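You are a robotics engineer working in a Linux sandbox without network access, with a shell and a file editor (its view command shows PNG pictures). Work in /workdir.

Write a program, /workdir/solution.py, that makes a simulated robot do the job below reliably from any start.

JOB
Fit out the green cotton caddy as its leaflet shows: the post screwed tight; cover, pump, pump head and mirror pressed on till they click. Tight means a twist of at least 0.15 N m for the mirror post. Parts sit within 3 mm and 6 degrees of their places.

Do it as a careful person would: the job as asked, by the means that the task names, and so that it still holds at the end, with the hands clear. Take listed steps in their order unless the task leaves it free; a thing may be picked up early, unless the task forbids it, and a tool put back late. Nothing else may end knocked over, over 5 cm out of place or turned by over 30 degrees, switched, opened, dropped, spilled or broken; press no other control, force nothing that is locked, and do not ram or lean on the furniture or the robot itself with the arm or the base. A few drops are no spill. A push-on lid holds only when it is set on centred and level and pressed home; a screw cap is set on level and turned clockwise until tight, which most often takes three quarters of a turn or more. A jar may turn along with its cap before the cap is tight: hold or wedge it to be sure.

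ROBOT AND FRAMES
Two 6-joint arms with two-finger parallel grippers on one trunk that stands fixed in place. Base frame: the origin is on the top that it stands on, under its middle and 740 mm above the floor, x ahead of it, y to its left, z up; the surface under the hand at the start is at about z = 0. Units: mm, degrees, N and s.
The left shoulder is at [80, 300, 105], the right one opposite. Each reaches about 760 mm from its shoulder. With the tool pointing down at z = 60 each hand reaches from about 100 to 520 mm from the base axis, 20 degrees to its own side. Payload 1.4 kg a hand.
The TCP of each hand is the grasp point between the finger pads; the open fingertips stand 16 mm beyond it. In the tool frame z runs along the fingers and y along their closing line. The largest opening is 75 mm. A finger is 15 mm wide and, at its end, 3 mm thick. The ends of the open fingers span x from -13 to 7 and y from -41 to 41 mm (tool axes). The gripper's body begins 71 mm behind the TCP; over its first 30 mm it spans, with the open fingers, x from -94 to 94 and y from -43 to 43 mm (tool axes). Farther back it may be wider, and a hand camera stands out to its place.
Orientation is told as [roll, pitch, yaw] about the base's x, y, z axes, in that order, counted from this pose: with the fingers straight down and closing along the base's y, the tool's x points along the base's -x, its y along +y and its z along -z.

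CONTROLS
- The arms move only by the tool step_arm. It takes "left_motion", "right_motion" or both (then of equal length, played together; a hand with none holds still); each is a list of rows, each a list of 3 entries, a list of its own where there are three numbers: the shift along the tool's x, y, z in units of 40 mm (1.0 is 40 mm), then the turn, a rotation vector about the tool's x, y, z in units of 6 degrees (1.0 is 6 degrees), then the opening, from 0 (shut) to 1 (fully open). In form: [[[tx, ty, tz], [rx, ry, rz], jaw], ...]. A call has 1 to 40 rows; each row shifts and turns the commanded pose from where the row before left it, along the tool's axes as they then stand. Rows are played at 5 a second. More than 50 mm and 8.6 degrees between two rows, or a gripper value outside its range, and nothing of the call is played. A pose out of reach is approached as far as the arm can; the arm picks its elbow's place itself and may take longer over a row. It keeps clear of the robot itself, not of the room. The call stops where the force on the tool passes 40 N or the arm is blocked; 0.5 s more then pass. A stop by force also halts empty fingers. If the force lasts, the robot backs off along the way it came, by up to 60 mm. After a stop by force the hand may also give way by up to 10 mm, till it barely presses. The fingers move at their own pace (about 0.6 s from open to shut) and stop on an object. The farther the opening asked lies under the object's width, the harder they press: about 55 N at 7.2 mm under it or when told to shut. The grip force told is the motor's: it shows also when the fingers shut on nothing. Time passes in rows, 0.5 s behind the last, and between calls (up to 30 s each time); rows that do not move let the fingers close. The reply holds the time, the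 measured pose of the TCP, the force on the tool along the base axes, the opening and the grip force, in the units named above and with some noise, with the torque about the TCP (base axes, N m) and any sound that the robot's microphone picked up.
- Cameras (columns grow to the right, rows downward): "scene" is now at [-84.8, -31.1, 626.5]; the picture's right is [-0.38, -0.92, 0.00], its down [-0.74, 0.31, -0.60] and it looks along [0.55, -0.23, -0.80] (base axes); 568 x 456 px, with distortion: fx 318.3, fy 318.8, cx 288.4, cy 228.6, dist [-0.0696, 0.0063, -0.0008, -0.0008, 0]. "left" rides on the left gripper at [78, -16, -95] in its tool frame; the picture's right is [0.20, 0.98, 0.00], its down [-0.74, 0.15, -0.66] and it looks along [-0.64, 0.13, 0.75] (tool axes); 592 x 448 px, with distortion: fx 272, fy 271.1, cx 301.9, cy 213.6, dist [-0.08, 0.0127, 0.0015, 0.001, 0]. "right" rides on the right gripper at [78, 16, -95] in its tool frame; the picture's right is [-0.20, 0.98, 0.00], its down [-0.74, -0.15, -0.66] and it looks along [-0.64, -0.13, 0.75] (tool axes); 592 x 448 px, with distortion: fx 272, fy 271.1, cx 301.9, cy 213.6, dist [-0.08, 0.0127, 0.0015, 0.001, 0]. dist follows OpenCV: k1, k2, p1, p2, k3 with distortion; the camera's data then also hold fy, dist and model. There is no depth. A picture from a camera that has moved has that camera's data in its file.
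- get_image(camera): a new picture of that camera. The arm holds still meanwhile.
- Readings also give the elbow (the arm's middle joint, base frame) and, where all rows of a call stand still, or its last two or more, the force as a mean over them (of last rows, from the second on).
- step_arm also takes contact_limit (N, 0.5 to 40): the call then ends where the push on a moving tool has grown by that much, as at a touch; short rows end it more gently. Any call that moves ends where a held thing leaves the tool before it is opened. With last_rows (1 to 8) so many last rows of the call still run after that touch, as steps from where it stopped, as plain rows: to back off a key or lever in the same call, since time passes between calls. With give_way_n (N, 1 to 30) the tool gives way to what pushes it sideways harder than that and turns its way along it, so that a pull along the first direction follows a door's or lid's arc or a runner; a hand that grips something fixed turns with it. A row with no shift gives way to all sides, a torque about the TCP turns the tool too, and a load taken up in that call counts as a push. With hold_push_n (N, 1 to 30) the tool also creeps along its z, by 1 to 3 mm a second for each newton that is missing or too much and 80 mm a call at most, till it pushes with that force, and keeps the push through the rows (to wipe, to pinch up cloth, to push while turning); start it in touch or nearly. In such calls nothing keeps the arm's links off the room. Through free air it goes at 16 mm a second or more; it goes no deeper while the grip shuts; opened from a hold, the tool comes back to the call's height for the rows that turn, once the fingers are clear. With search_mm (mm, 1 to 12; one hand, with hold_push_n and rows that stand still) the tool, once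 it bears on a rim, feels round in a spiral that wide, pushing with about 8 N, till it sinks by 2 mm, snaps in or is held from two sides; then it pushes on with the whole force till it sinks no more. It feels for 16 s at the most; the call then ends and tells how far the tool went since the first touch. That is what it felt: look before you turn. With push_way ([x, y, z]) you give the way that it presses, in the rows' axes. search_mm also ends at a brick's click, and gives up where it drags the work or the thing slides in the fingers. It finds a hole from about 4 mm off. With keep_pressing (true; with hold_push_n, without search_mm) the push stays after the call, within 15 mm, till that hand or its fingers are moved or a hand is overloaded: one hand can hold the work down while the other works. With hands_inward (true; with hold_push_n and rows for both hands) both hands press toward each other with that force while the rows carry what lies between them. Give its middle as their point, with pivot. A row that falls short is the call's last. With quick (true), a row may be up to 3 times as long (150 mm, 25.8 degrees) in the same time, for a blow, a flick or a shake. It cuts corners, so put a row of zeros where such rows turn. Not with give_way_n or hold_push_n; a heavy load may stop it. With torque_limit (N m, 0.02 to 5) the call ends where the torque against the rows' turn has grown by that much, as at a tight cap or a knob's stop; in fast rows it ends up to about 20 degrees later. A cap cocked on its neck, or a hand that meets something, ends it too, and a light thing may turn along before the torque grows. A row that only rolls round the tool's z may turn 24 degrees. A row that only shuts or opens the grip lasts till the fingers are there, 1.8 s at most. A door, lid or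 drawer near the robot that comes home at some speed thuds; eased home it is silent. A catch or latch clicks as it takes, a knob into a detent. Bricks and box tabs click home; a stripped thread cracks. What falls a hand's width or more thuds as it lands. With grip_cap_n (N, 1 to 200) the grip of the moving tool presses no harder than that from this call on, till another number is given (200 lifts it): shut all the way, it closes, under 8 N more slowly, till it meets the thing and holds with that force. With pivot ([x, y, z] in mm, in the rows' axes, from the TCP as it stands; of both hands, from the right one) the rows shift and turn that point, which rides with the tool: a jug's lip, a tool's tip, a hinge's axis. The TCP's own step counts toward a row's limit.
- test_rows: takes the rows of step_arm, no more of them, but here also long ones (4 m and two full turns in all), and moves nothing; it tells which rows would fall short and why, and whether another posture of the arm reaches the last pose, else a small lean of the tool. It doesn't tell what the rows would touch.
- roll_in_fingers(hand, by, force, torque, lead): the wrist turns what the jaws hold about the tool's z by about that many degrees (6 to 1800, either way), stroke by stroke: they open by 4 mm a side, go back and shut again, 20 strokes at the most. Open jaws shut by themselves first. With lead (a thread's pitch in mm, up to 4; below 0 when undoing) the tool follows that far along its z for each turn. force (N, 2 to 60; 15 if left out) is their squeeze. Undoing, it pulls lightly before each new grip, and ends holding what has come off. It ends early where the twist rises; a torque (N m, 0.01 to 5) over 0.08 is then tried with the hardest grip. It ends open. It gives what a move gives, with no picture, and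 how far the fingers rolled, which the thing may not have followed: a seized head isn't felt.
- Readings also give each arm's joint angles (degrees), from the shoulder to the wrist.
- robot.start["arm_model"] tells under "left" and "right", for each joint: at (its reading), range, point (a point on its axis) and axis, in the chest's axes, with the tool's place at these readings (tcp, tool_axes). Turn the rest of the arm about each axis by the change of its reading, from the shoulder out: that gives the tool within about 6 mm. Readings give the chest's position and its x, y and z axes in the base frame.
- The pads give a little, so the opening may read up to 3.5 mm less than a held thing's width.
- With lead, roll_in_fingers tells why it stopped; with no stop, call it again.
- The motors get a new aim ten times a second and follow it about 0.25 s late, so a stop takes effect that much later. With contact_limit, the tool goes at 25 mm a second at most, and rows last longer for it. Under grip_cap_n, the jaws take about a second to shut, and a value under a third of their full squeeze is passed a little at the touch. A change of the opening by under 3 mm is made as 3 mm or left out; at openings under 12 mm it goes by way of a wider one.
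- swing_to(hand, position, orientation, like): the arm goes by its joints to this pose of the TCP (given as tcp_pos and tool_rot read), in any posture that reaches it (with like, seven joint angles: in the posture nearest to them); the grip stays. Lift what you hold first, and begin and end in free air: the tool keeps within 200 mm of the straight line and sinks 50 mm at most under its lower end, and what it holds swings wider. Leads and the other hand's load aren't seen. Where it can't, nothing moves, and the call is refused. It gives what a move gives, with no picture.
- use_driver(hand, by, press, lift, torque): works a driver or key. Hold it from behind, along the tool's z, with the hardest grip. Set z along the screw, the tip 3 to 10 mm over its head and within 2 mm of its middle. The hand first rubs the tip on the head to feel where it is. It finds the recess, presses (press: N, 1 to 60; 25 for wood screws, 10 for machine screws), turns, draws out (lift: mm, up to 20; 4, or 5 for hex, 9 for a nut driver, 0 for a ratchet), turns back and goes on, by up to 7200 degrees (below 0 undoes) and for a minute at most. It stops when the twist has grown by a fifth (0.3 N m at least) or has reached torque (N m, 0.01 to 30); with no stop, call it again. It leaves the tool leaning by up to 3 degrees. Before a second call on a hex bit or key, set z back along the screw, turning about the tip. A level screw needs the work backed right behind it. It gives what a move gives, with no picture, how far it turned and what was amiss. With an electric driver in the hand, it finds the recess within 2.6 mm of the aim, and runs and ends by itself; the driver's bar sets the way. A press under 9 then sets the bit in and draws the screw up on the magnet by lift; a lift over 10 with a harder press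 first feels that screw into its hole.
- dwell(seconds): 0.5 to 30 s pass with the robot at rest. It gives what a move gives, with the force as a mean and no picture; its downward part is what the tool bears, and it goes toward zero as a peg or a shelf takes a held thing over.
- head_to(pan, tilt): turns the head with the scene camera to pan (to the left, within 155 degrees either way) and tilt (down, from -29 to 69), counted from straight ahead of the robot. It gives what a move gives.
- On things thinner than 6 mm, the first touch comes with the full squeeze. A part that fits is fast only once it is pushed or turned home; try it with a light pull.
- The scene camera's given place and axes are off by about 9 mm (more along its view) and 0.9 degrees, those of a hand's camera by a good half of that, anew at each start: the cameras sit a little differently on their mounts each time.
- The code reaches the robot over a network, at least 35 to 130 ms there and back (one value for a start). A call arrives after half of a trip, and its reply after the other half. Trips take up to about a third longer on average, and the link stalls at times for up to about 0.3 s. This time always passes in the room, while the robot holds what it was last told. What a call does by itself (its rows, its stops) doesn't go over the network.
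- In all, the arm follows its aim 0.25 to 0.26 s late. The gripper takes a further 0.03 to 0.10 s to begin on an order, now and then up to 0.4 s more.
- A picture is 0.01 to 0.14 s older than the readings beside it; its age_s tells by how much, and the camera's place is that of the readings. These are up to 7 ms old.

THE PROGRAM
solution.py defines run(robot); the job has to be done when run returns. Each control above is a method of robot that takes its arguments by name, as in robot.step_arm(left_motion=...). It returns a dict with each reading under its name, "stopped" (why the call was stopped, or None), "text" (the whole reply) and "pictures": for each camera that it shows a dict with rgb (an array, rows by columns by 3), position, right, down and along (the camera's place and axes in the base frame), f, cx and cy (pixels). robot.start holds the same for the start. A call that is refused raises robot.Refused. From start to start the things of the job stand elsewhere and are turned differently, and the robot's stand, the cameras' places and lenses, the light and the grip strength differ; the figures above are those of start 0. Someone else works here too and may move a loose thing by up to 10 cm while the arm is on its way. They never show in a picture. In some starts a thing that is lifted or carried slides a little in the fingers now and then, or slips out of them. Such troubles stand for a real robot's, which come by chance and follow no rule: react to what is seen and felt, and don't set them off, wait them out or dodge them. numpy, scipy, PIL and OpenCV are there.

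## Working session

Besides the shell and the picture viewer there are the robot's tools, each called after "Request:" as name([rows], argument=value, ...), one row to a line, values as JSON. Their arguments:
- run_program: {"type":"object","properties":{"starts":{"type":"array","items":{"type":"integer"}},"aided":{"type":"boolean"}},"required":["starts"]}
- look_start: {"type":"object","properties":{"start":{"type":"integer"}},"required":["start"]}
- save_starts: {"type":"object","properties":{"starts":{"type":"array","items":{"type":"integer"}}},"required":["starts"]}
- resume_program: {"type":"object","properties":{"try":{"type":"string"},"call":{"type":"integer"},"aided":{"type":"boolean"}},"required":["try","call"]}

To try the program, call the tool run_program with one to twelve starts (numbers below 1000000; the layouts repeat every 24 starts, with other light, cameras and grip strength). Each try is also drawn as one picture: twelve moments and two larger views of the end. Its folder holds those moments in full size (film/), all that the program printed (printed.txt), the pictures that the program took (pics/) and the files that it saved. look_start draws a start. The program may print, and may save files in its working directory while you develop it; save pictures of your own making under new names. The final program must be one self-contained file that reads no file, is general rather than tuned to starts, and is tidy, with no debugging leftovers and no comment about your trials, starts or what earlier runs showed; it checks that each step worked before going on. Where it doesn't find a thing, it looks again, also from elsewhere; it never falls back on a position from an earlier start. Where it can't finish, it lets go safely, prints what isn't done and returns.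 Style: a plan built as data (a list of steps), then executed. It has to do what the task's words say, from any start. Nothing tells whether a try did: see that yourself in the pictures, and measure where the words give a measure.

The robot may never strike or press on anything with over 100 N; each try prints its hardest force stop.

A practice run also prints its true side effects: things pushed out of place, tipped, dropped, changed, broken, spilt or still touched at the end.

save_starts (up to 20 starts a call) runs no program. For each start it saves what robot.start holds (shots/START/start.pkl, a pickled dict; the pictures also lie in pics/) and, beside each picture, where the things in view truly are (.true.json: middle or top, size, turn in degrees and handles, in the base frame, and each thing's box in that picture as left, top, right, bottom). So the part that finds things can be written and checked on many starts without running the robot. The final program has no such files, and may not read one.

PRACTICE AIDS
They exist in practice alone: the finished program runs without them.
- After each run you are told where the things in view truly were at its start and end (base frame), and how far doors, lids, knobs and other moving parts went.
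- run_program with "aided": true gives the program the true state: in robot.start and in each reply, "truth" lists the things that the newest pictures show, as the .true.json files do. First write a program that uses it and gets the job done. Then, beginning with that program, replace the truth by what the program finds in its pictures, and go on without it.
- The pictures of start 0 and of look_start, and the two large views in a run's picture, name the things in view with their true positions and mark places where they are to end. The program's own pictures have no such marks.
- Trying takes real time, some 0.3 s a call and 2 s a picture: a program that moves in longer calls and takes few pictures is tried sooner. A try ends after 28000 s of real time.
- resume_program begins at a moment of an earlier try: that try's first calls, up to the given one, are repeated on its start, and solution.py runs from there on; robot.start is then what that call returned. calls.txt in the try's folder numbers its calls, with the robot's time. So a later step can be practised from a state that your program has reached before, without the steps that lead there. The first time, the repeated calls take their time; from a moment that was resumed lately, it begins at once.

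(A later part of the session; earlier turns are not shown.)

```bash
cd /workdir && cat runs/008_start0/out.txt | cut -c1-210 | grep -v '^ ' | head -50; echo; cut -c1-210 runs/008_start2/out.txt | grep -v '^ '
```

```text
[1 1]    SAYS step_arm None right joints allow a turn about the tool's z of: [190.0, -50.0]
[2 2]    SAYS step_arm None right joints allow a turn about the tool's z of: [200.0, -50.0]
[3 5]    SAYS step_arm None right joints allow a turn about the tool's z of: [130.0, -120.0]
[4 6]    SAYS step_arm None left joints allow a turn about the tool's z of: [120.0, -120.0]
[5 8]    SAYS step_arm None left joints allow a turn about the tool's z of: [120.0, -120.0]
[6 11]    SAYS step_arm None left joints allow a turn about the tool's z of: [120.0, -130.0]
[8 12] gauge [-4.1 -4.7  0.   0.   0.  -1. ]
[9 18]    SAYS step_arm None right joints allow a turn about the tool's z of: [60.0, -190.0]
[10 21]    SAYS step_arm None right joints allow a turn about the tool's z of: [60.0, -190.0]
[12 24]    SAYS step_arm None right joints allow a turn about the tool's z of: [50.0, -190.0]
[13 27]    SAYS step_arm None right joints allow a turn about the tool's z of: [50.0, -190.0]
[15 31]    SAYS step_arm None right joints allow a turn about the tool's z of: [30.0, -210.0]
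[16 34]    SAYS step_arm None right joints allow a turn about the tool's z of: [30.0, -210.0]
[18 38]    SAYS step_arm None right joints allow a turn about the tool's z of: [50.0, -190.0]
[19 41]    SAYS step_arm None right joints allow a turn about the tool's z of: [50.0, -190.0]
[21 44]    SAYS step_arm None right joints allow a turn about the tool's z of: [60.0, -190.0]
[22 47]    SAYS step_arm None right joints allow a turn about the tool's z of: [60.0, -190.0]
[24 50]    SAYS step_arm None right joints allow a turn about the tool's z of: [90.0, -150.0]
[25 54]    SAYS step_arm None right joints allow a turn about the tool's z of: [90.0, -150.0]
[27 56]    SAYS step_arm None right joints allow a turn about the tool's z of: [110.0, -140.0]
[28 59]    SAYS step_arm None right joints allow a turn about the tool's z of: [110.0, -140.0]
[30 62]    SAYS step_arm None right joints allow a turn about the tool's z of: [110.0, -140.0]
[31 65]    SAYS step_arm None right joints allow a turn about the tool's z of: [110.0, -140.0]
[33 68]    SAYS step_arm None right joints allow a turn about the tool's z of: [170.0, -90.0]
[34 71]    SAYS step_arm None right joints allow a turn about the tool's z of: [170.0, -90.0]
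[36 77]    SAYS step_arm None right joints allow a turn about the tool's z of: [30.0, -220.0]
[37 80]    SAYS step_arm None right joints allow a turn about the tool's z of: [30.0, -220.0]
[39 86]    SAYS step_arm None right joints allow a turn about the tool's z of: [130.0, -130.0]
[39 86] right misfits [0.6 0.9 0.7 1.  0.3 0.8 0.8 0.6 0.5 0.7] [  0.    0.6  -0.3   0.7   2.4  -1.9  -6.4  -3.3  -2.7   0.3  -0.8   0.    2.8  -2.  -10.8  -0.    0.   -0.1] [-0.8 -0.3  3.3]
[40 92]    SAYS step_arm None left joints allow a turn about the tool's z of: [140.0, -100.0]
[41 95]    SAYS step_arm None left joints allow a turn about the tool's z of: [140.0, -100.0]
[43 98]    SAYS step_arm None left joints allow a turn about the tool's z of: [140.0, -100.0]
[44 102]    SAYS step_arm None left joints allow a turn about the tool's z of: [140.0, -100.0]
[46 105]    SAYS step_arm None left joints allow a turn about the tool's z of: [170.0, -70.0]
[47 108]    SAYS step_arm None left joints allow a turn about the tool's z of: [170.0, -70.0]
[48 112]    SAYS step_arm None left joints allow a turn about the tool's z of: [170.0, -70.0]
[50 116]    SAYS step_arm None left joints allow a turn about the tool's z of: [220.0, -20.0]
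[51 119]    SAYS step_arm None left joints allow a turn about the tool's z of: [220.0, -20.0]
[52 122]    SAYS step_arm None left joints allow a turn about the tool's z of: [220.0, -20.0]
[54 125]    SAYS step_arm None left joints allow a turn about the tool's z of: [200.0, -40.0]
[55 128]    SAYS step_arm None left joints allow a turn about the tool's z of: [200.0, -40.0]
[57 132]    SAYS step_arm None left joints allow a turn about the tool's z of: [120.0, -120.0]
[58 135]    SAYS step_arm None left joints allow a turn about the tool's z of: [120.0, -120.0]
[60 138]    SAYS step_arm None left joints allow a turn about the tool's z of: [70.0, -170.0]
[61 141]    SAYS step_arm None left joints allow a turn about the tool's z of: [70.0, -170.0]
[63 144]    SAYS step_arm None left joints allow a turn about the tool's z of: [30.0, -200.0]
[64 148]    SAYS step_arm None left joints allow a turn about the tool's z of: [30.0, -200.0]
[66 150]    SAYS step_arm None left joints allow a turn about the tool's z of: [30.0, -200.0]
[67 153]    SAYS step_arm None left joints allow a turn about the tool's z of: [30.0, -200.0]
[69 156]    SAYS step_arm None left joints allow a turn about the tool's z of: [30.0, -50.0]

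[1 1]    SAYS step_arm None right joints allow a turn about the tool's z of: [120.0, -120.0]
[2 2]    SAYS step_arm None right joints allow a turn about the tool's z of: [120.0, -120.0]
[3 5]    SAYS step_arm None right joints allow a turn about the tool's z of: [130.0, -120.0]
[4 6]    SAYS step_arm None left joints allow a turn about the tool's z of: [120.0, -120.0]
[5 8]    SAYS step_arm None left joints allow a turn about the tool's z of: [120.0, -120.0]
[6 11]    SAYS step_arm None left joints allow a turn about the tool's z of: [120.0, -130.0]
[8 12] gauge [-1.7  4.5  0.   0.   0.  -0.3]
[9 18]    SAYS step_arm None right joints allow a turn about the tool's z of: [100.0, -140.0]
[10 21]    SAYS step_arm None right joints allow a turn about the tool's z of: [100.0, -140.0]
[12 25]    SAYS step_arm None right joints allow a turn about the tool's z of: [80.0, -160.0]
[13 28]    SAYS step_arm None right joints allow a turn about the tool's z of: [80.0, -160.0]
[15 32]    SAYS step_arm None right joints allow a turn about the tool's z of: [70.0, -170.0]
[16 35]    SAYS step_arm None right joints allow a turn about the tool's z of: [70.0, -170.0]
[18 39]    SAYS step_arm None right joints allow a turn about the tool's z of: [30.0, -70.0]
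[19 42]    SAYS step_arm None right joints allow a turn about the tool's z of: [30.0, -60.0]
[21 45]    SAYS step_arm None right joints allow a turn about the tool's z of: [50.0, -200.0]
[22 48]    SAYS step_arm None right joints allow a turn about the tool's z of: [40.0, -200.0]
[24 51]    SAYS step_arm None right joints allow a turn about the tool's z of: [30.0, -210.0]
[25 54]    SAYS step_arm None right joints allow a turn about the tool's z of: [30.0, -210.0]
[27 59]    SAYS step_arm None right joints allow a turn about the tool's z of: [150.0, -100.0]
[28 63]    SAYS step_arm None right joints allow a turn about the tool's z of: [150.0, -100.0]
[30 68]    SAYS step_arm None right joints allow a turn about the tool's z of: [210.0, -30.0]
[31 71]    SAYS step_arm None right joints allow a turn about the tool's z of: [210.0, -30.0]
[33 74]    SAYS step_arm None right joints allow a turn about the tool's z of: [210.0, -30.0]
[34 77]    SAYS step_arm None right joints allow a turn about the tool's z of: [210.0, -30.0]
[36 80]    SAYS step_arm None right joints allow a turn about the tool's z of: [210.0, -30.0]
[37 83]    SAYS step_arm None right joints allow a turn about the tool's z of: [210.0, -30.0]
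[39 94]    SAYS step_arm None right joints allow a turn about the tool's z of: [130.0, -120.0]
[39 94] right misfits [0.8 1.5 2.  0.7 0.8 0.7 1.4 1.9 0.8 1.1] [ 0.2  0.1 -0.2  3.2  2.3 -0.8  8.7  6.3 -3.2  0.1 -0.4  0.2  1.4 -2.1 -7.2  0.4  0.1  0.1] [ 0.  -0.5  2.9]
[40 100]    SAYS step_arm None left joints allow a turn about the tool's z of: [170.0, -70.0]
[41 103]    SAYS step_arm None left joints allow a turn about the tool's z of: [170.0, -70.0]
[43 106]    SAYS step_arm None left joints allow a turn about the tool's z of: [160.0, -80.0]
[44 110]    SAYS step_arm None left joints allow a turn about the tool's z of: [160.0, -80.0]
[46 113]    SAYS step_arm None left joints allow a turn about the tool's z of: [200.0, -40.0]
[47 116]    SAYS step_arm None left joints allow a turn about the tool's z of: [200.0, -40.0]
[49 120]    SAYS step_arm None left joints allow a turn about the tool's z of: [210.0, -30.0]
[50 124]    SAYS step_arm None left joints allow a turn about the tool's z of: [210.0, -30.0]
[51 127]    SAYS step_arm None left joints allow a turn about the tool's z of: [210.0, -30.0]
[53 130]    SAYS step_arm None left joints allow a turn about the tool's z of: [40.0, -40.0]
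[54 133]    SAYS step_arm None left joints allow a turn about the tool's z of: [40.0, -40.0]
[56 136]    SAYS step_arm None left joints allow a turn about the tool's z of: [140.0, -100.0]
[57 139]    SAYS step_arm None left joints allow a turn about the tool's z of: [140.0, -100.0]
[59 143]    SAYS step_arm None left joints allow a turn about the tool's z of: [120.0, -120.0]
[60 146]    SAYS step_arm None left joints allow a turn about the tool's z of: [120.0, -120.0]
[62 150]    SAYS step_arm None left joints allow a turn about the tool's z of: [60.0, -190.0]
[63 153]    SAYS step_arm None left joints allow a turn about the tool's z of: [60.0, -190.0]
[65 156]    SAYS step_arm None left joints allow a turn about the tool's z of: [30.0, -210.0]
[66 159]    SAYS step_arm None left joints allow a turn about the tool's z of: [30.0, -210.0]
[68 162]    SAYS step_arm None left joints allow a turn about the tool's z of: [40.0, -200.0]
[69 165]    SAYS step_arm None left joints allow a turn about the tool's z of: [40.0, -200.0]
[71 175]    SAYS step_arm None left joints allow a turn about the tool's z of: [120.0, -130.0]
[71 175] left misfits [0.6 1.  0.7 0.6 0.9 1.1 0.8 1.3 1.4 1.1] [ 0.2  0.1 -0.   4.4  0.9  2.8 16.9  3.7 -2.9  0.2 -0.3  0.2  8.2  0.3 -4.6  0.5  0.2  0.1] [0.  0.4 2.6]
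[72 180]    SAYS step_arm None right joints allow a turn about the tool's z of: [90.0, -150.0]
[73 183]    SAYS step_arm None right joints allow a turn about the tool's z of: [90.0, -150.0]
[74 186]    SAYS step_arm None right joints allow a turn about the tool's z of: [90.0, -150.0]
[75 189]    SAYS step_arm None right joints allow a turn about the tool's z of: [90.0, -150.0]
[76 191]    SAYS step_arm None right joints allow a turn about the tool's z of: [90.0, -150.0]
[77 194]    SAYS step_arm None right joints allow a turn about the tool's z of: [90.0, -150.0]
[78 196]    SAYS step_arm None right joints allow a turn about the tool's z of: [90.0, -150.0]
[79 200]    SAYS step_arm None right joints allow a turn about the tool's z of: [90.0, -150.0]
[80 202]    SAYS step_arm None right joints allow a turn about the tool's z of: [90.0, -150.0]
[81 205]    SAYS step_arm None right joints allow a turn about the tool's z of: [90.0, -150.0]
[82 208]    SAYS step_arm None right joints allow a turn about the tool's z of: [90.0, -150.0]
[83 212]    SAYS step_arm None right joints allow a turn about the tool's z of: [90.0, -150.0]
[84 214]    SAYS step_arm None right joints allow a turn about the tool's z of: [90.0, -150.0]
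[85 217]    SAYS step_arm None right joints allow a turn about the tool's z of: [90.0, -150.0]
[86 219]    SAYS step_arm None right joints allow a turn about the tool's z of: [90.0, -150.0]
[87 222]    SAYS step_arm None right joints allow a turn about the tool's z of: [90.0, -150.0]
[88 225]    SAYS step_arm None right joints allow a turn about the tool's z of: [90.0, -150.0]
[89 228]    SAYS step_arm None right joints allow a turn about the tool's z of: [90.0, -150.0]
[90 230]    SAYS step_arm None right joints allow a turn about the tool's z of: [90.0, -150.0]
[90 230] plain  [0.5 0.2 3.4] [0.21, 0.16, 0.64]
[91 234]    SAYS step_arm None right joints allow a turn about the tool's z of: [90.0, -150.0]
[92 237]    SAYS step_arm None right joints allow a turn about the tool's z of: [90.0, -150.0]
[93 240]    SAYS step_arm None right joints allow a turn about the tool's z of: [90.0, -150.0]
[94 243]    SAYS step_arm None right joints allow a turn about the tool's z of: [90.0, -150.0]
[95 246]    SAYS step_arm None right joints allow a turn about the tool's z of: [90.0, -150.0]
[96 249]    SAYS step_arm None right joints allow a turn about the tool's z of: [90.0, -150.0]
[97 251]    SAYS step_arm None right joints allow a turn about the tool's z of: [90.0, -150.0]
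[98 255]    SAYS step_arm None right joints allow a turn about the tool's z of: [90.0, -150.0]
[99 257]    SAYS step_arm None right joints allow a turn about the tool's z of: [90.0, -150.0]
[100 260]    SAYS step_arm None right joints allow a turn about the tool's z of: [90.0, -150.0]
[101 263]    SAYS step_arm None right joints allow a turn about the tool's z of: [90.0, -150.0]
[102 266]    SAYS step_arm None right joints allow a turn about the tool's z of: [90.0, -150.0]
[103 268]    SAYS step_arm None right joints allow a turn about the tool's z of: [90.0, -150.0]
[104 272]    SAYS step_arm None right joints allow a turn about the tool's z of: [90.0, -150.0]
[105 275]    SAYS step_arm None right joints allow a turn about the tool's z of: [90.0, -150.0]
[106 278]    SAYS step_arm None right joints allow a turn about the tool's z of: [90.0, -150.0]
[107 280]    SAYS step_arm None right joints allow a turn about the tool's z of: [90.0, -150.0]
[107 280] a1.2  [0.4 0.1 2.1] [0.32, 0.3, 0.56]
[108 284]    SAYS step_arm None right joints allow a turn about the tool's z of: [90.0, -150.0]
[109 286]    SAYS step_arm None right joints allow a turn about the tool's z of: [90.0, -150.0]
[110 290]    SAYS step_arm None right joints allow a turn about the tool's z of: [90.0, -150.0]
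[111 293]    SAYS step_arm None right joints allow a turn about the tool's z of: [90.0, -150.0]
[112 295]    SAYS step_arm None right joints allow a turn about the tool's z of: [90.0, -150.0]
[113 298]    SAYS step_arm None right joints allow a turn about the tool's z of: [90.0, -150.0]
[114 302]    SAYS step_arm None right joints allow a turn about the tool's z of: [90.0, -150.0]
[115 305]    SAYS step_arm None right joints allow a turn about the tool's z of: [90.0, -150.0]
[116 307]    SAYS step_arm None right joints allow a turn about the tool's z of: [90.0, -150.0]
[117 310]    SAYS step_arm None right joints allow a turn about the tool's z of: [90.0, -150.0]
[118 314]    SAYS step_arm None right joints allow a turn about the tool's z of: [90.0, -150.0]
[119 317]    SAYS step_arm None right joints allow a turn about the tool's z of: [90.0, -150.0]
[120 319]    SAYS step_arm None right joints allow a turn about the tool's z of: [90.0, -150.0]
[121 322]    SAYS step_arm None right joints allow a turn about the tool's z of: [90.0, -150.0]
[122 325]    SAYS step_arm None right joints allow a turn about the tool's z of: [90.0, -150.0]
[123 328]    SAYS step_arm None right joints allow a turn about the tool's z of: [90.0, -150.0]
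[124 331]    SAYS step_arm None right joints allow a turn about the tool's z of: [90.0, -150.0]
[124 331] a1.6  [0.7 0.4 1.7] [0.4, 0.47, 0.58]
[125 334]    SAYS step_arm None right joints allow a turn about the tool's z of: [90.0, -150.0]
< truncated lines 161-178 >
...e tool's z of: [100.0, -140.0]
[143 384]    SAYS step_arm None right joints allow a turn about the tool's z of: [100.0, -140.0]
[144 386]    SAYS step_arm None right joints allow a turn about the tool's z of: [100.0, -140.0]
[144 386] right 20 0 dz 4 off [1.5 1.2 5.6] F [1.2 1.2 1.3] lag [0.05, -0.14, 0.58, -0.28, 0.13, 0.04] tau [0.05, -0.46, -0.81, -0.36, -0.09, 0.04]
[145 388]    SAYS step_arm None right joints allow a turn about the tool's z of: [100.0, -140.0]
[145 388] right 20 0 dz 2 off [1.9 1.4 3.7] F [1.8 2.2 1.8] lag [0.02, -0.0, 0.48, -0.07, 0.05, 0.02] tau [0.25, -0.61, -1.2, -0.55, -0.09, -0.01]
[146 390]    SAYS step_arm None right joints allow a turn about the tool's z of: [100.0, -140.0]
[146 390] right 20 0 dz 0 off [2.1 1.1 3.6] F [1.7 1.3 2.9] lag [0.09, 0.19, 0.72, -0.45, 0.04, 0.08] tau [-0.01, -0.88, -1.25, -0.38, -0.02, 0.03]
[147 392]    SAYS step_arm None right joints allow a turn about the tool's z of: [100.0, -140.0]
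[147 392] right 20 0 dz -2 off [2.  1.1 3.4] F [3.  2.1 4.3] lag [0.08, 0.44, 0.85, -0.73, 0.02, -0.02] tau [-0.04, -1.33, -2.0, -0.67, -0.03, 0.02]
[148 394]    SAYS step_arm None right joints allow a turn about the tool's z of: [100.0, -140.0]
[148 394] right 20 0 dz -4 off [1.8 1.1 3.1] F [-0.2  0.6  5.3] lag [0.06, 0.69, 0.95, -0.97, 0.11, 0.16] tau [0.17, -1.4, -1.12, 0.15, -0.15, 0.04]
[149 396]    SAYS step_arm None right joints allow a turn about the tool's z of: [100.0, -140.0]
[149 396] right 20 0 dz -6 off [1.7 1.3 3.1] F [ 0.4 -1.2  4.7] lag [0.1, 0.87, 1.2, -1.38, 0.2, 0.05] tau [-0.33, -1.19, -0.81, 0.28, 0.16, -0.06]
[150 398]    SAYS step_arm None right joints allow a turn about the tool's z of: [100.0, -140.0]
[150 398] right 20 0 dz -9 off [1.4 1.4 2.9] F [-0.1  0.6  7.4] lag [0.06, 1.32, 1.34, -1.77, 0.22, 0.06] tau [0.15, -1.9, -1.52, 0.26, -0.15, 0.05]
[151 400]    SAYS step_arm None right joints allow a turn about the tool's z of: [100.0, -140.0]
[151 400] right 20 0 dz -12 off [1.3 1.4 2.6] F [ 0.9 -0.4  9.3] lag [0.09, 1.57, 1.69, -2.35, 0.32, 0.09] tau [-0.19, -2.43, -2.0, 0.25, 0.03, -0.07]
[152 402]    SAYS step_arm None right joints allow a turn about the tool's z of: [100.0, -140.0]
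[152 402] right 20 0 dz -15 off [1.7 1.3 2.5] F [ 2.3  0.9 12. ] lag [0.16, 1.82, 2.08, -2.95, 0.33, 0.11] tau [-0.22, -3.23, -3.11, -0.06, -0.05, 0.04]
[153 404]    SAYS step_arm None right joints allow a turn about the tool's z of: [100.0, -140.0]
[153 404] right 20 0 dz -18 off [1.5 1.2 2.4] F [ 1.   0.8 13.3] lag [0.14, 2.38, 2.15, -3.28, 0.28, 0.1] tau [0.03, -3.46, -3.0, 0.26, -0.15, 0.03]
[154 406]    SAYS step_arm None right joints allow a turn about the tool's z of: [100.0, -140.0]
[154 406] right 20 0 dz -10 off [1.  1.6 2.6] F [-0.5 -1.4  8.1] lag [-0.02, 1.71, 1.09, -1.6, 0.23, 0.04] tau [-0.19, -2.06, -1.27, 0.55, 0.01, -0.06]
[155 408]    SAYS step_arm None right joints allow a turn about the tool's z of: [100.0, -140.0]
[155 408] right 20 0 dz 0 off [0.8 1.  3.4] F [-1.4 -1.7  1.4] lag [0.06, 0.79, -0.04, 0.14, 0.22, -0.04] tau [-0.09, -0.26, 0.37, 0.52, 0.04, -0.09]
[156 410]    SAYS step_arm None right joints allow a turn about the tool's z of: [100.0, -140.0]
[156 410] right 20 0 dz 8 off [-0.3  0.2  6.8] F [-1.6 -1.6 -0.7] lag [0.06, -0.13, -0.15, 0.2, 0.22, -0.04] tau [-0.06, 0.32, 0.85, 0.5, 0.07, -0.06]
[157 411]    SAYS step_arm None right joints allow a turn about the tool's z of: [100.0, -140.0]
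[158 414]    SAYS step_arm None right joints allow a turn about the tool's z of: [170.0, -70.0]
[159 418]    SAYS step_arm None right joints allow a turn about the tool's z of: [170.0, -70.0]
[160 421]    SAYS step_arm None right joints allow a turn about the tool's z of: [170.0, -70.0]
[161 423]    SAYS step_arm None right joints allow a turn about the tool's z of: [170.0, -70.0]
[161 423] right 90 0 dz 4 off [0.6 0.8 5.8] F [0.  0.6 0. ] lag [-0.01, 0.2, 0.24, -0.14, 0.02, -0.06] tau [0.13, 0.02, -0.09, -0.05, -0.05, 0.0]
[162 425]    SAYS step_arm None right joints allow a turn about the tool's z of: [170.0, -70.0]
[162 425] right 90 0 dz 2 off [0.4 0.6 4.2] F [-0.1  0.5 -0.1] lag [-0.01, 0.27, 0.23, -0.21, 0.02, -0.11] tau [0.14, 0.03, -0.05, -0.05, -0.1, -0.0]
[163 427]    SAYS step_arm None right joints allow a turn about the tool's z of: [170.0, -70.0]
[163 427] right 90 0 dz 0 off [0.6 0.7 3.2] F [1.1 0.4 0.8] lag [0.0, 0.31, 0.44, -0.45, 0.02, -0.09] tau [-0.1, -0.24, -0.47, -0.19, 0.1, -0.06]
[164 429]    SAYS step_arm None right joints allow a turn about the tool's z of: [170.0, -70.0]
[164 429] right 90 0 dz -2 off [0.7 0.4 3.2] F [1.5 1.9 4.4] lag [0.07, 0.75, 0.44, -0.6, 0.02, -0.08] tau [0.13, -1.23, -1.63, -0.38, 0.01, -0.04]
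[165 431]    SAYS step_arm None right joints allow a turn about the tool's z of: [170.0, -70.0]
[165 431] right 90 0 dz -4 off [0.3 0.8 2.9] F [-0.3  0.   3.7] lag [-0.08, 0.88, 0.67, -0.97, -0.07, -0.24] tau [0.07, -0.85, -0.62, 0.24, 0.03, 0.01]
[166 433]    SAYS step_arm None right joints allow a turn about the tool's z of: [170.0, -70.0]
[166 433] right 90 0 dz -6 off [0.6 0.7 2.8] F [0.8 1.2 6.6] lag [0.0, 1.03, 0.96, -1.36, -0.03, -0.35] tau [0.06, -1.73, -1.77, -0.09, 0.14, 0.03]
[167 435]    SAYS step_arm None right joints allow a turn about the tool's z of: [170.0, -70.0]
[167 435] right 90 0 dz -9 off [0.7 0.5 2.9] F [0.6 2.4 8.1] lag [-0.03, 1.32, 1.35, -1.99, -0.2, -0.48] tau [0.36, -2.17, -2.31, -0.21, 0.02, 0.04]
[168 437]    SAYS step_arm None right joints allow a turn about the tool's z of: [170.0, -70.0]
[168 437] right 90 0 dz -12 off [0.7 0.7 2.6] F [ 1.5  1.8 11.4] lag [-0.11, 1.61, 1.65, -2.5, -0.29, -0.52] tau [0.05, -3.07, -3.12, -0.22, 0.25, 0.01]
[169 439]    SAYS step_arm None right joints allow a turn about the tool's z of: [170.0, -70.0]
[169 439] right 90 0 dz -15 off [0.3 0.4 2.2] F [-1.4  2.3 10.7] lag [-0.22, 2.14, 1.65, -2.8, -0.5, -0.68] tau [0.73, -2.79, -2.44, 0.14, -0.16, 0.1]
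[170 441]    SAYS step_arm None right joints allow a turn about the tool's z of: [170.0, -70.0]
[170 441] right 90 0 dz -18 off [0.3 0.5 2.2] F [-0.8  0.  14.3] lag [-0.27, 2.49, 1.96, -3.36, -0.55, -0.68] tau [0.14, -3.65, -2.82, 0.51, 0.26, 0.04]
[171 443]    SAYS step_arm None right joints allow a turn about the tool's z of: [170.0, -70.0]
[171 443] right 90 0 dz -10 off [0.4 0.2 2.6] F [-1.8  0.7  9. ] lag [-0.22, 1.79, 0.95, -1.7, -0.55, -0.58] tau [0.47, -2.25, -1.62, 0.44, 0.0, 0.09]
[172 445]    SAYS step_arm None right joints allow a turn about the tool's z of: [170.0, -70.0]
[172 445] right 90 0 dz 0 off [-0.3  0.   3.4] F [-2.7 -2.7  0.7] lag [-0.2, 0.95, -0.29, 0.14, -0.37, -0.51] tau [-0.09, -0.02, 1.01, 0.84, 0.1, 0.09]
[173 447]    SAYS step_arm None right joints allow a turn about the tool's z of: [170.0, -70.0]
[173 447] right 90 0 dz 8 off [-1.  -0.9  7.1] F [-0.7 -0.5 -0.5] lag [-0.09, 0.13, -0.4, 0.2, -0.19, -0.23] tau [-0.0, 0.16, 0.36, 0.17, -0.0, 0.05]
[174 448]    SAYS step_arm None right joints allow a turn about the tool's z of: [170.0, -70.0]
[175 451]    SAYS step_arm None right joints allow a turn about the tool's z of: [80.0, -170.0]
[176 455]    SAYS step_arm None right joints allow a turn about the tool's z of: [80.0, -170.0]
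[177 458]    SAYS step_arm None right joints allow a turn about the tool's z of: [80.0, -170.0]
[178 461]    SAYS step_arm None right joints allow a turn about the tool's z of: [80.0, -170.0]
[179 463]    SAYS step_arm None right joints allow a turn about the tool's z of: [80.0, -170.0]
[179 463] right 0 25 dz 4 off [1.2 0.2 5.4] F [-0.3  1.2  0.4] lag [0.15, 0.01, 0.31, -0.16, 0.03, 0.09] tau [0.36, -0.12, -0.28, -0.13, -0.17, 0.01]
[180 465]    SAYS step_arm None right joints allow a turn about the tool's z of: [80.0, -170.0]
[180 465] right 0 25 dz 2 off [2.  0.4 4.8] F [1.8 2.6 0.9] lag [0.15, 0.15, 0.47, -0.28, -0.15, -0.17] tau [0.2, -0.41, -1.24, -0.75, -0.12, 0.17]
[181 467]    SAYS step_arm None right joints allow a turn about the tool's z of: [80.0, -170.0]
[181 467] right 0 25 dz 0 off [1.2 0.6 3.5] F [0.9 0.6 2.4] lag [-0.07, 0.26, 0.54, -0.51, -0.28, -0.18] tau [-0.02, -0.61, -0.95, -0.29, 0.01, 0.01]
[182 469]    SAYS step_arm None right joints allow a turn about the tool's z of: [80.0, -170.0]
[182 469] right 0 25 dz -2 off [1.6 0.4 3.5] F [1.1 1.1 3.9] lag [0.03, 0.45, 0.85, -0.96, -0.28, -0.19] tau [0.06, -1.05, -1.55, -0.49, 0.0, 0.03]
[183 471]    SAYS step_arm None right joints allow a turn about the tool's z of: [80.0, -170.0]
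[183 471] right 0 25 dz -4 off [0.9 0.7 3.2] F [0.2 0.1 6.1] lag [-0.16, 0.83, 0.89, -1.22, -0.36, -0.14] tau [0.01, -1.51, -1.72, -0.27, 0.06, -0.02]
[184 473]    SAYS step_arm None right joints allow a turn about the tool's z of: [80.0, -170.0]
[184 473] right 0 25 dz -6 off [1.3 0.3 3.2] F [-1.4 -0.6  7.4] lag [-0.05, 1.0, 1.21, -1.66, -0.3, 0.11] tau [0.1, -1.75, -1.56, 0.05, 0.04, -0.03]
[185 475]    SAYS step_arm None right joints allow a turn about the tool's z of: [80.0, -170.0]
[185 475] right 0 25 dz -9 off [1.3 0.1 3. ] F [-1.   0.1 11.2] lag [-0.03, 1.41, 1.51, -2.26, -0.31, 0.11] tau [0.23, -2.74, -2.85, -0.28, 0.03, -0.05]
[186 477]    SAYS step_arm None right joints allow a turn about the tool's z of: [80.0, -170.0]
[186 477] right 0 25 dz -12 off [ 1.1 -0.   2.7] F [-3.3 -1.9 12. ] lag [-0.12, 2.0, 1.59, -2.61, -0.44, 0.26] tau [0.17, -2.8, -2.15, 0.33, 0.04, -0.09]
[187 479]    SAYS step_arm None right joints allow a turn about the tool's z of: [80.0, -170.0]
[187 479] right 0 25 dz -15 off [ 1.5 -0.2  2.5] F [-4.4 -0.9 15.6] lag [-0.13, 2.25, 2.03, -3.31, -0.58, 0.22] tau [0.54, -3.68, -3.08, 0.22, -0.07, -0.03]
[188 481]    SAYS step_arm None right joints allow a turn about the tool's z of: [80.0, -170.0]
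[188 481] right 0 25 dz -18 off [ 1.4 -0.2  2.3] F [-3.3 -2.6 17.4] lag [-0.14, 2.72, 2.29, -3.87, -0.58, 0.23] tau [0.02, -4.1, -3.47, 0.22, 0.25, -0.16]
[189 483]    SAYS step_arm None right joints allow a turn about the tool's z of: [80.0, -170.0]
[189 483] right 0 25 dz -10 off [ 1.6 -0.2  2.8] F [-3.9 -0.8  9.3] lag [-0.13, 1.81, 1.25, -1.98, -0.6, 0.32] tau [0.51, -2.16, -1.51, 0.36, -0.13, -0.04]
[190 485]    SAYS step_arm None right joints allow a turn about the tool's z of: [80.0, -170.0]
[190 485] right 0 25 dz 0 off [ 2.1 -0.   3.7] F [-1.6  0.2  2.2] lag [-0.05, 0.35, 0.44, -0.29, -0.56, 0.24] tau [0.35, -0.46, -0.23, 0.19, -0.12, -0.03]
[191 487]    SAYS step_arm None right joints allow a turn about the tool's z of: [80.0, -170.0]
[191 487] right 0 25 dz 8 off [-0.5 -0.9  5.4] F [-1.5 -0.3 -2. ] lag [-0.09, -0.42, -0.2, 0.15, -0.25, 0.05] tau [0.21, 0.58, 0.97, 0.39, -0.13, -0.02]
[192 488]    SAYS step_arm None right joints allow a turn about the tool's z of: [80.0, -170.0]
[193 490]    SAYS step_arm None right joints allow a turn about the tool's z of: [80.0, -170.0]
[194 491]    SAYS step_arm None right joints allow a turn about the tool's z of: [80.0, -170.0]
[195 495]    SAYS step_arm None right joints allow a turn about the tool's z of: [130.0, -120.0]
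[196 501]    SAYS step_arm None left joints allow a turn about the tool's z of: [120.0, -120.0]
[197 503]    SAYS step_arm None left joints allow a turn about the tool's z of: [120.0, -120.0]
[198 504]    SAYS step_arm None left joints allow a turn about the tool's z of: [110.0, -130.0]
[199 508]    SAYS step_arm None left joints allow a turn about the tool's z of: [110.0, -130.0]
[200 510]    SAYS step_arm None left joints allow a turn about the tool's z of: [110.0, -130.0]
[200 510] left -65 25 dz 4 off [ 0.6 -1.4  7.4] F [ 0.6 -1.1  1.8] lag [0.09, 0.35, 0.26, -0.08, 0.09, 0.09] tau [-0.12, -0.68, -0.9, -0.37, 0.06, 0.03]
[201 512]    SAYS step_arm None left joints allow a turn about the tool's z of: [110.0, -130.0]
[201 512] left -65 25 dz 2 off [-0.4 -1.   5.6] F [ 0.1 -1.1  1.7] lag [0.09, 0.49, 0.14, -0.18, -0.11, 0.09] tau [-0.24, -0.63, -0.78, -0.3, 0.13, -0.02]
[202 514]    SAYS step_arm None left joints allow a turn about the tool's z of: [110.0, -130.0]
[202 514] left -65 25 dz 0 off [ 0.6 -1.3  3.2] F [ 0.1 -1.   1.3] lag [-0.01, 0.45, 0.05, 0.16, -0.1, 0.06] tau [-0.21, -0.49, -0.64, -0.26, 0.06, 0.0]
[203 516]    SAYS step_arm None left joints allow a turn about the tool's z of: [110.0, -130.0]
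[203 516] left -65 25 dz -2 off [ 0.6 -1.3  2.7] F [1.1 0.1 2. ] lag [-0.01, 0.54, 0.31, -0.24, -0.09, 0.06] tau [0.37, -0.68, -0.74, -0.21, -0.17, 0.04]
[204 518]    SAYS step_arm None left joints allow a turn about the tool's z of: [110.0, -130.0]
[204 518] left -65 25 dz -4 off [ 0.8 -1.2  3. ] F [ 1.  -1.6  4.2] lag [-0.02, 0.78, 0.54, -0.61, -0.09, 0.09] tau [-0.05, -1.48, -1.74, -0.59, 0.01, -0.02]
[205 520]    SAYS step_arm None left joints allow a turn about the tool's z of: [110.0, -130.0]
[205 520] left -65 25 dz -6 off [ 0.2 -1.3  2.4] F [-2.   2.2  3.3] lag [0.04, 1.16, 0.35, -0.55, -0.13, -0.06] tau [-0.06, -0.99, -0.05, 0.46, 0.03, -0.05]
[206 522]    SAYS step_arm None left joints allow a turn about the tool's z of: [110.0, -130.0]
[206 522] left -65 25 dz -9 off [ 0.6 -0.9  2.3] F [-0.4  0.3  4.9] lag [-0.04, 1.42, 0.75, -1.21, -0.12, -0.04] tau [-0.02, -1.59, -1.21, -0.09, -0.0, -0.03]
[207 524]    SAYS step_arm None left joints allow a turn about the tool's z of: [110.0, -130.0]
[207 524] left -65 25 dz -12 off [ 0.3 -1.1  2. ] F [-2.4  2.8  6.2] lag [-0.02, 1.65, 1.12, -1.81, -0.16, 0.02] tau [-0.06, -1.98, -0.71, 0.43, 0.06, -0.05]
[208 526]    SAYS step_arm None left joints allow a turn about the tool's z of: [110.0, -130.0]
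[208 526] left -65 25 dz -15 off [ 0.  -1.5  1.7] F [-2.1  1.5  9.6] lag [0.06, 1.9, 1.46, -2.36, -0.15, 0.04] tau [-0.28, -3.14, -2.0, 0.05, 0.16, -0.07]
[209 528]    SAYS step_arm None left joints allow a turn about the tool's z of: [110.0, -130.0]
[209 528] left -65 25 dz -18 off [ 0.4 -1.3  1.6] F [-1.7  2.5 10. ] lag [0.0, 2.31, 1.61, -2.71, -0.12, 0.05] tau [0.03, -3.24, -1.94, 0.15, 0.04, 0.01]
[210 530]    SAYS step_arm None left joints allow a turn about the tool's z of: [110.0, -130.0]
[210 530] left -65 25 dz -10 off [ 0.3 -1.2  2.1] F [-0.4  0.7  6.1] lag [-0.04, 1.7, 0.52, -0.97, -0.22, 0.07] tau [0.03, -2.05, -1.53, -0.16, 0.01, 0.0]
[211 532]    SAYS step_arm None left joints allow a turn about the tool's z of: [110.0, -130.0]
[211 532] left -65 25 dz 0 off [ 0.6 -0.2  2.6] F [-3.3  3.4  0.2] lag [-0.09, 0.66, -0.39, 0.49, -0.1, -0.1] tau [-0.21, 0.17, 1.4, 1.03, 0.09, -0.04]
[212 534]    SAYS step_arm None left joints allow a turn about the tool's z of: [110.0, -130.0]
[212 534] left -65 25 dz 8 off [-0.1  0.1  6.6] F [-0.7  0.4 -1.1] lag [-0.06, 0.08, -0.48, 0.6, -0.17, -0.15] tau [-0.16, 0.45, 0.58, 0.26, 0.09, 0.0]
[213 535]    SAYS step_arm None left joints allow a turn about the tool's z of: [110.0, -130.0]
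[214 536]    SAYS step_arm None left joints allow a turn about the tool's z of: [110.0, -130.0]
[215 541]    SAYS step_arm None left joints allow a turn about the tool's z of: [120.0, -130.0]
[215 541] real s 205
```

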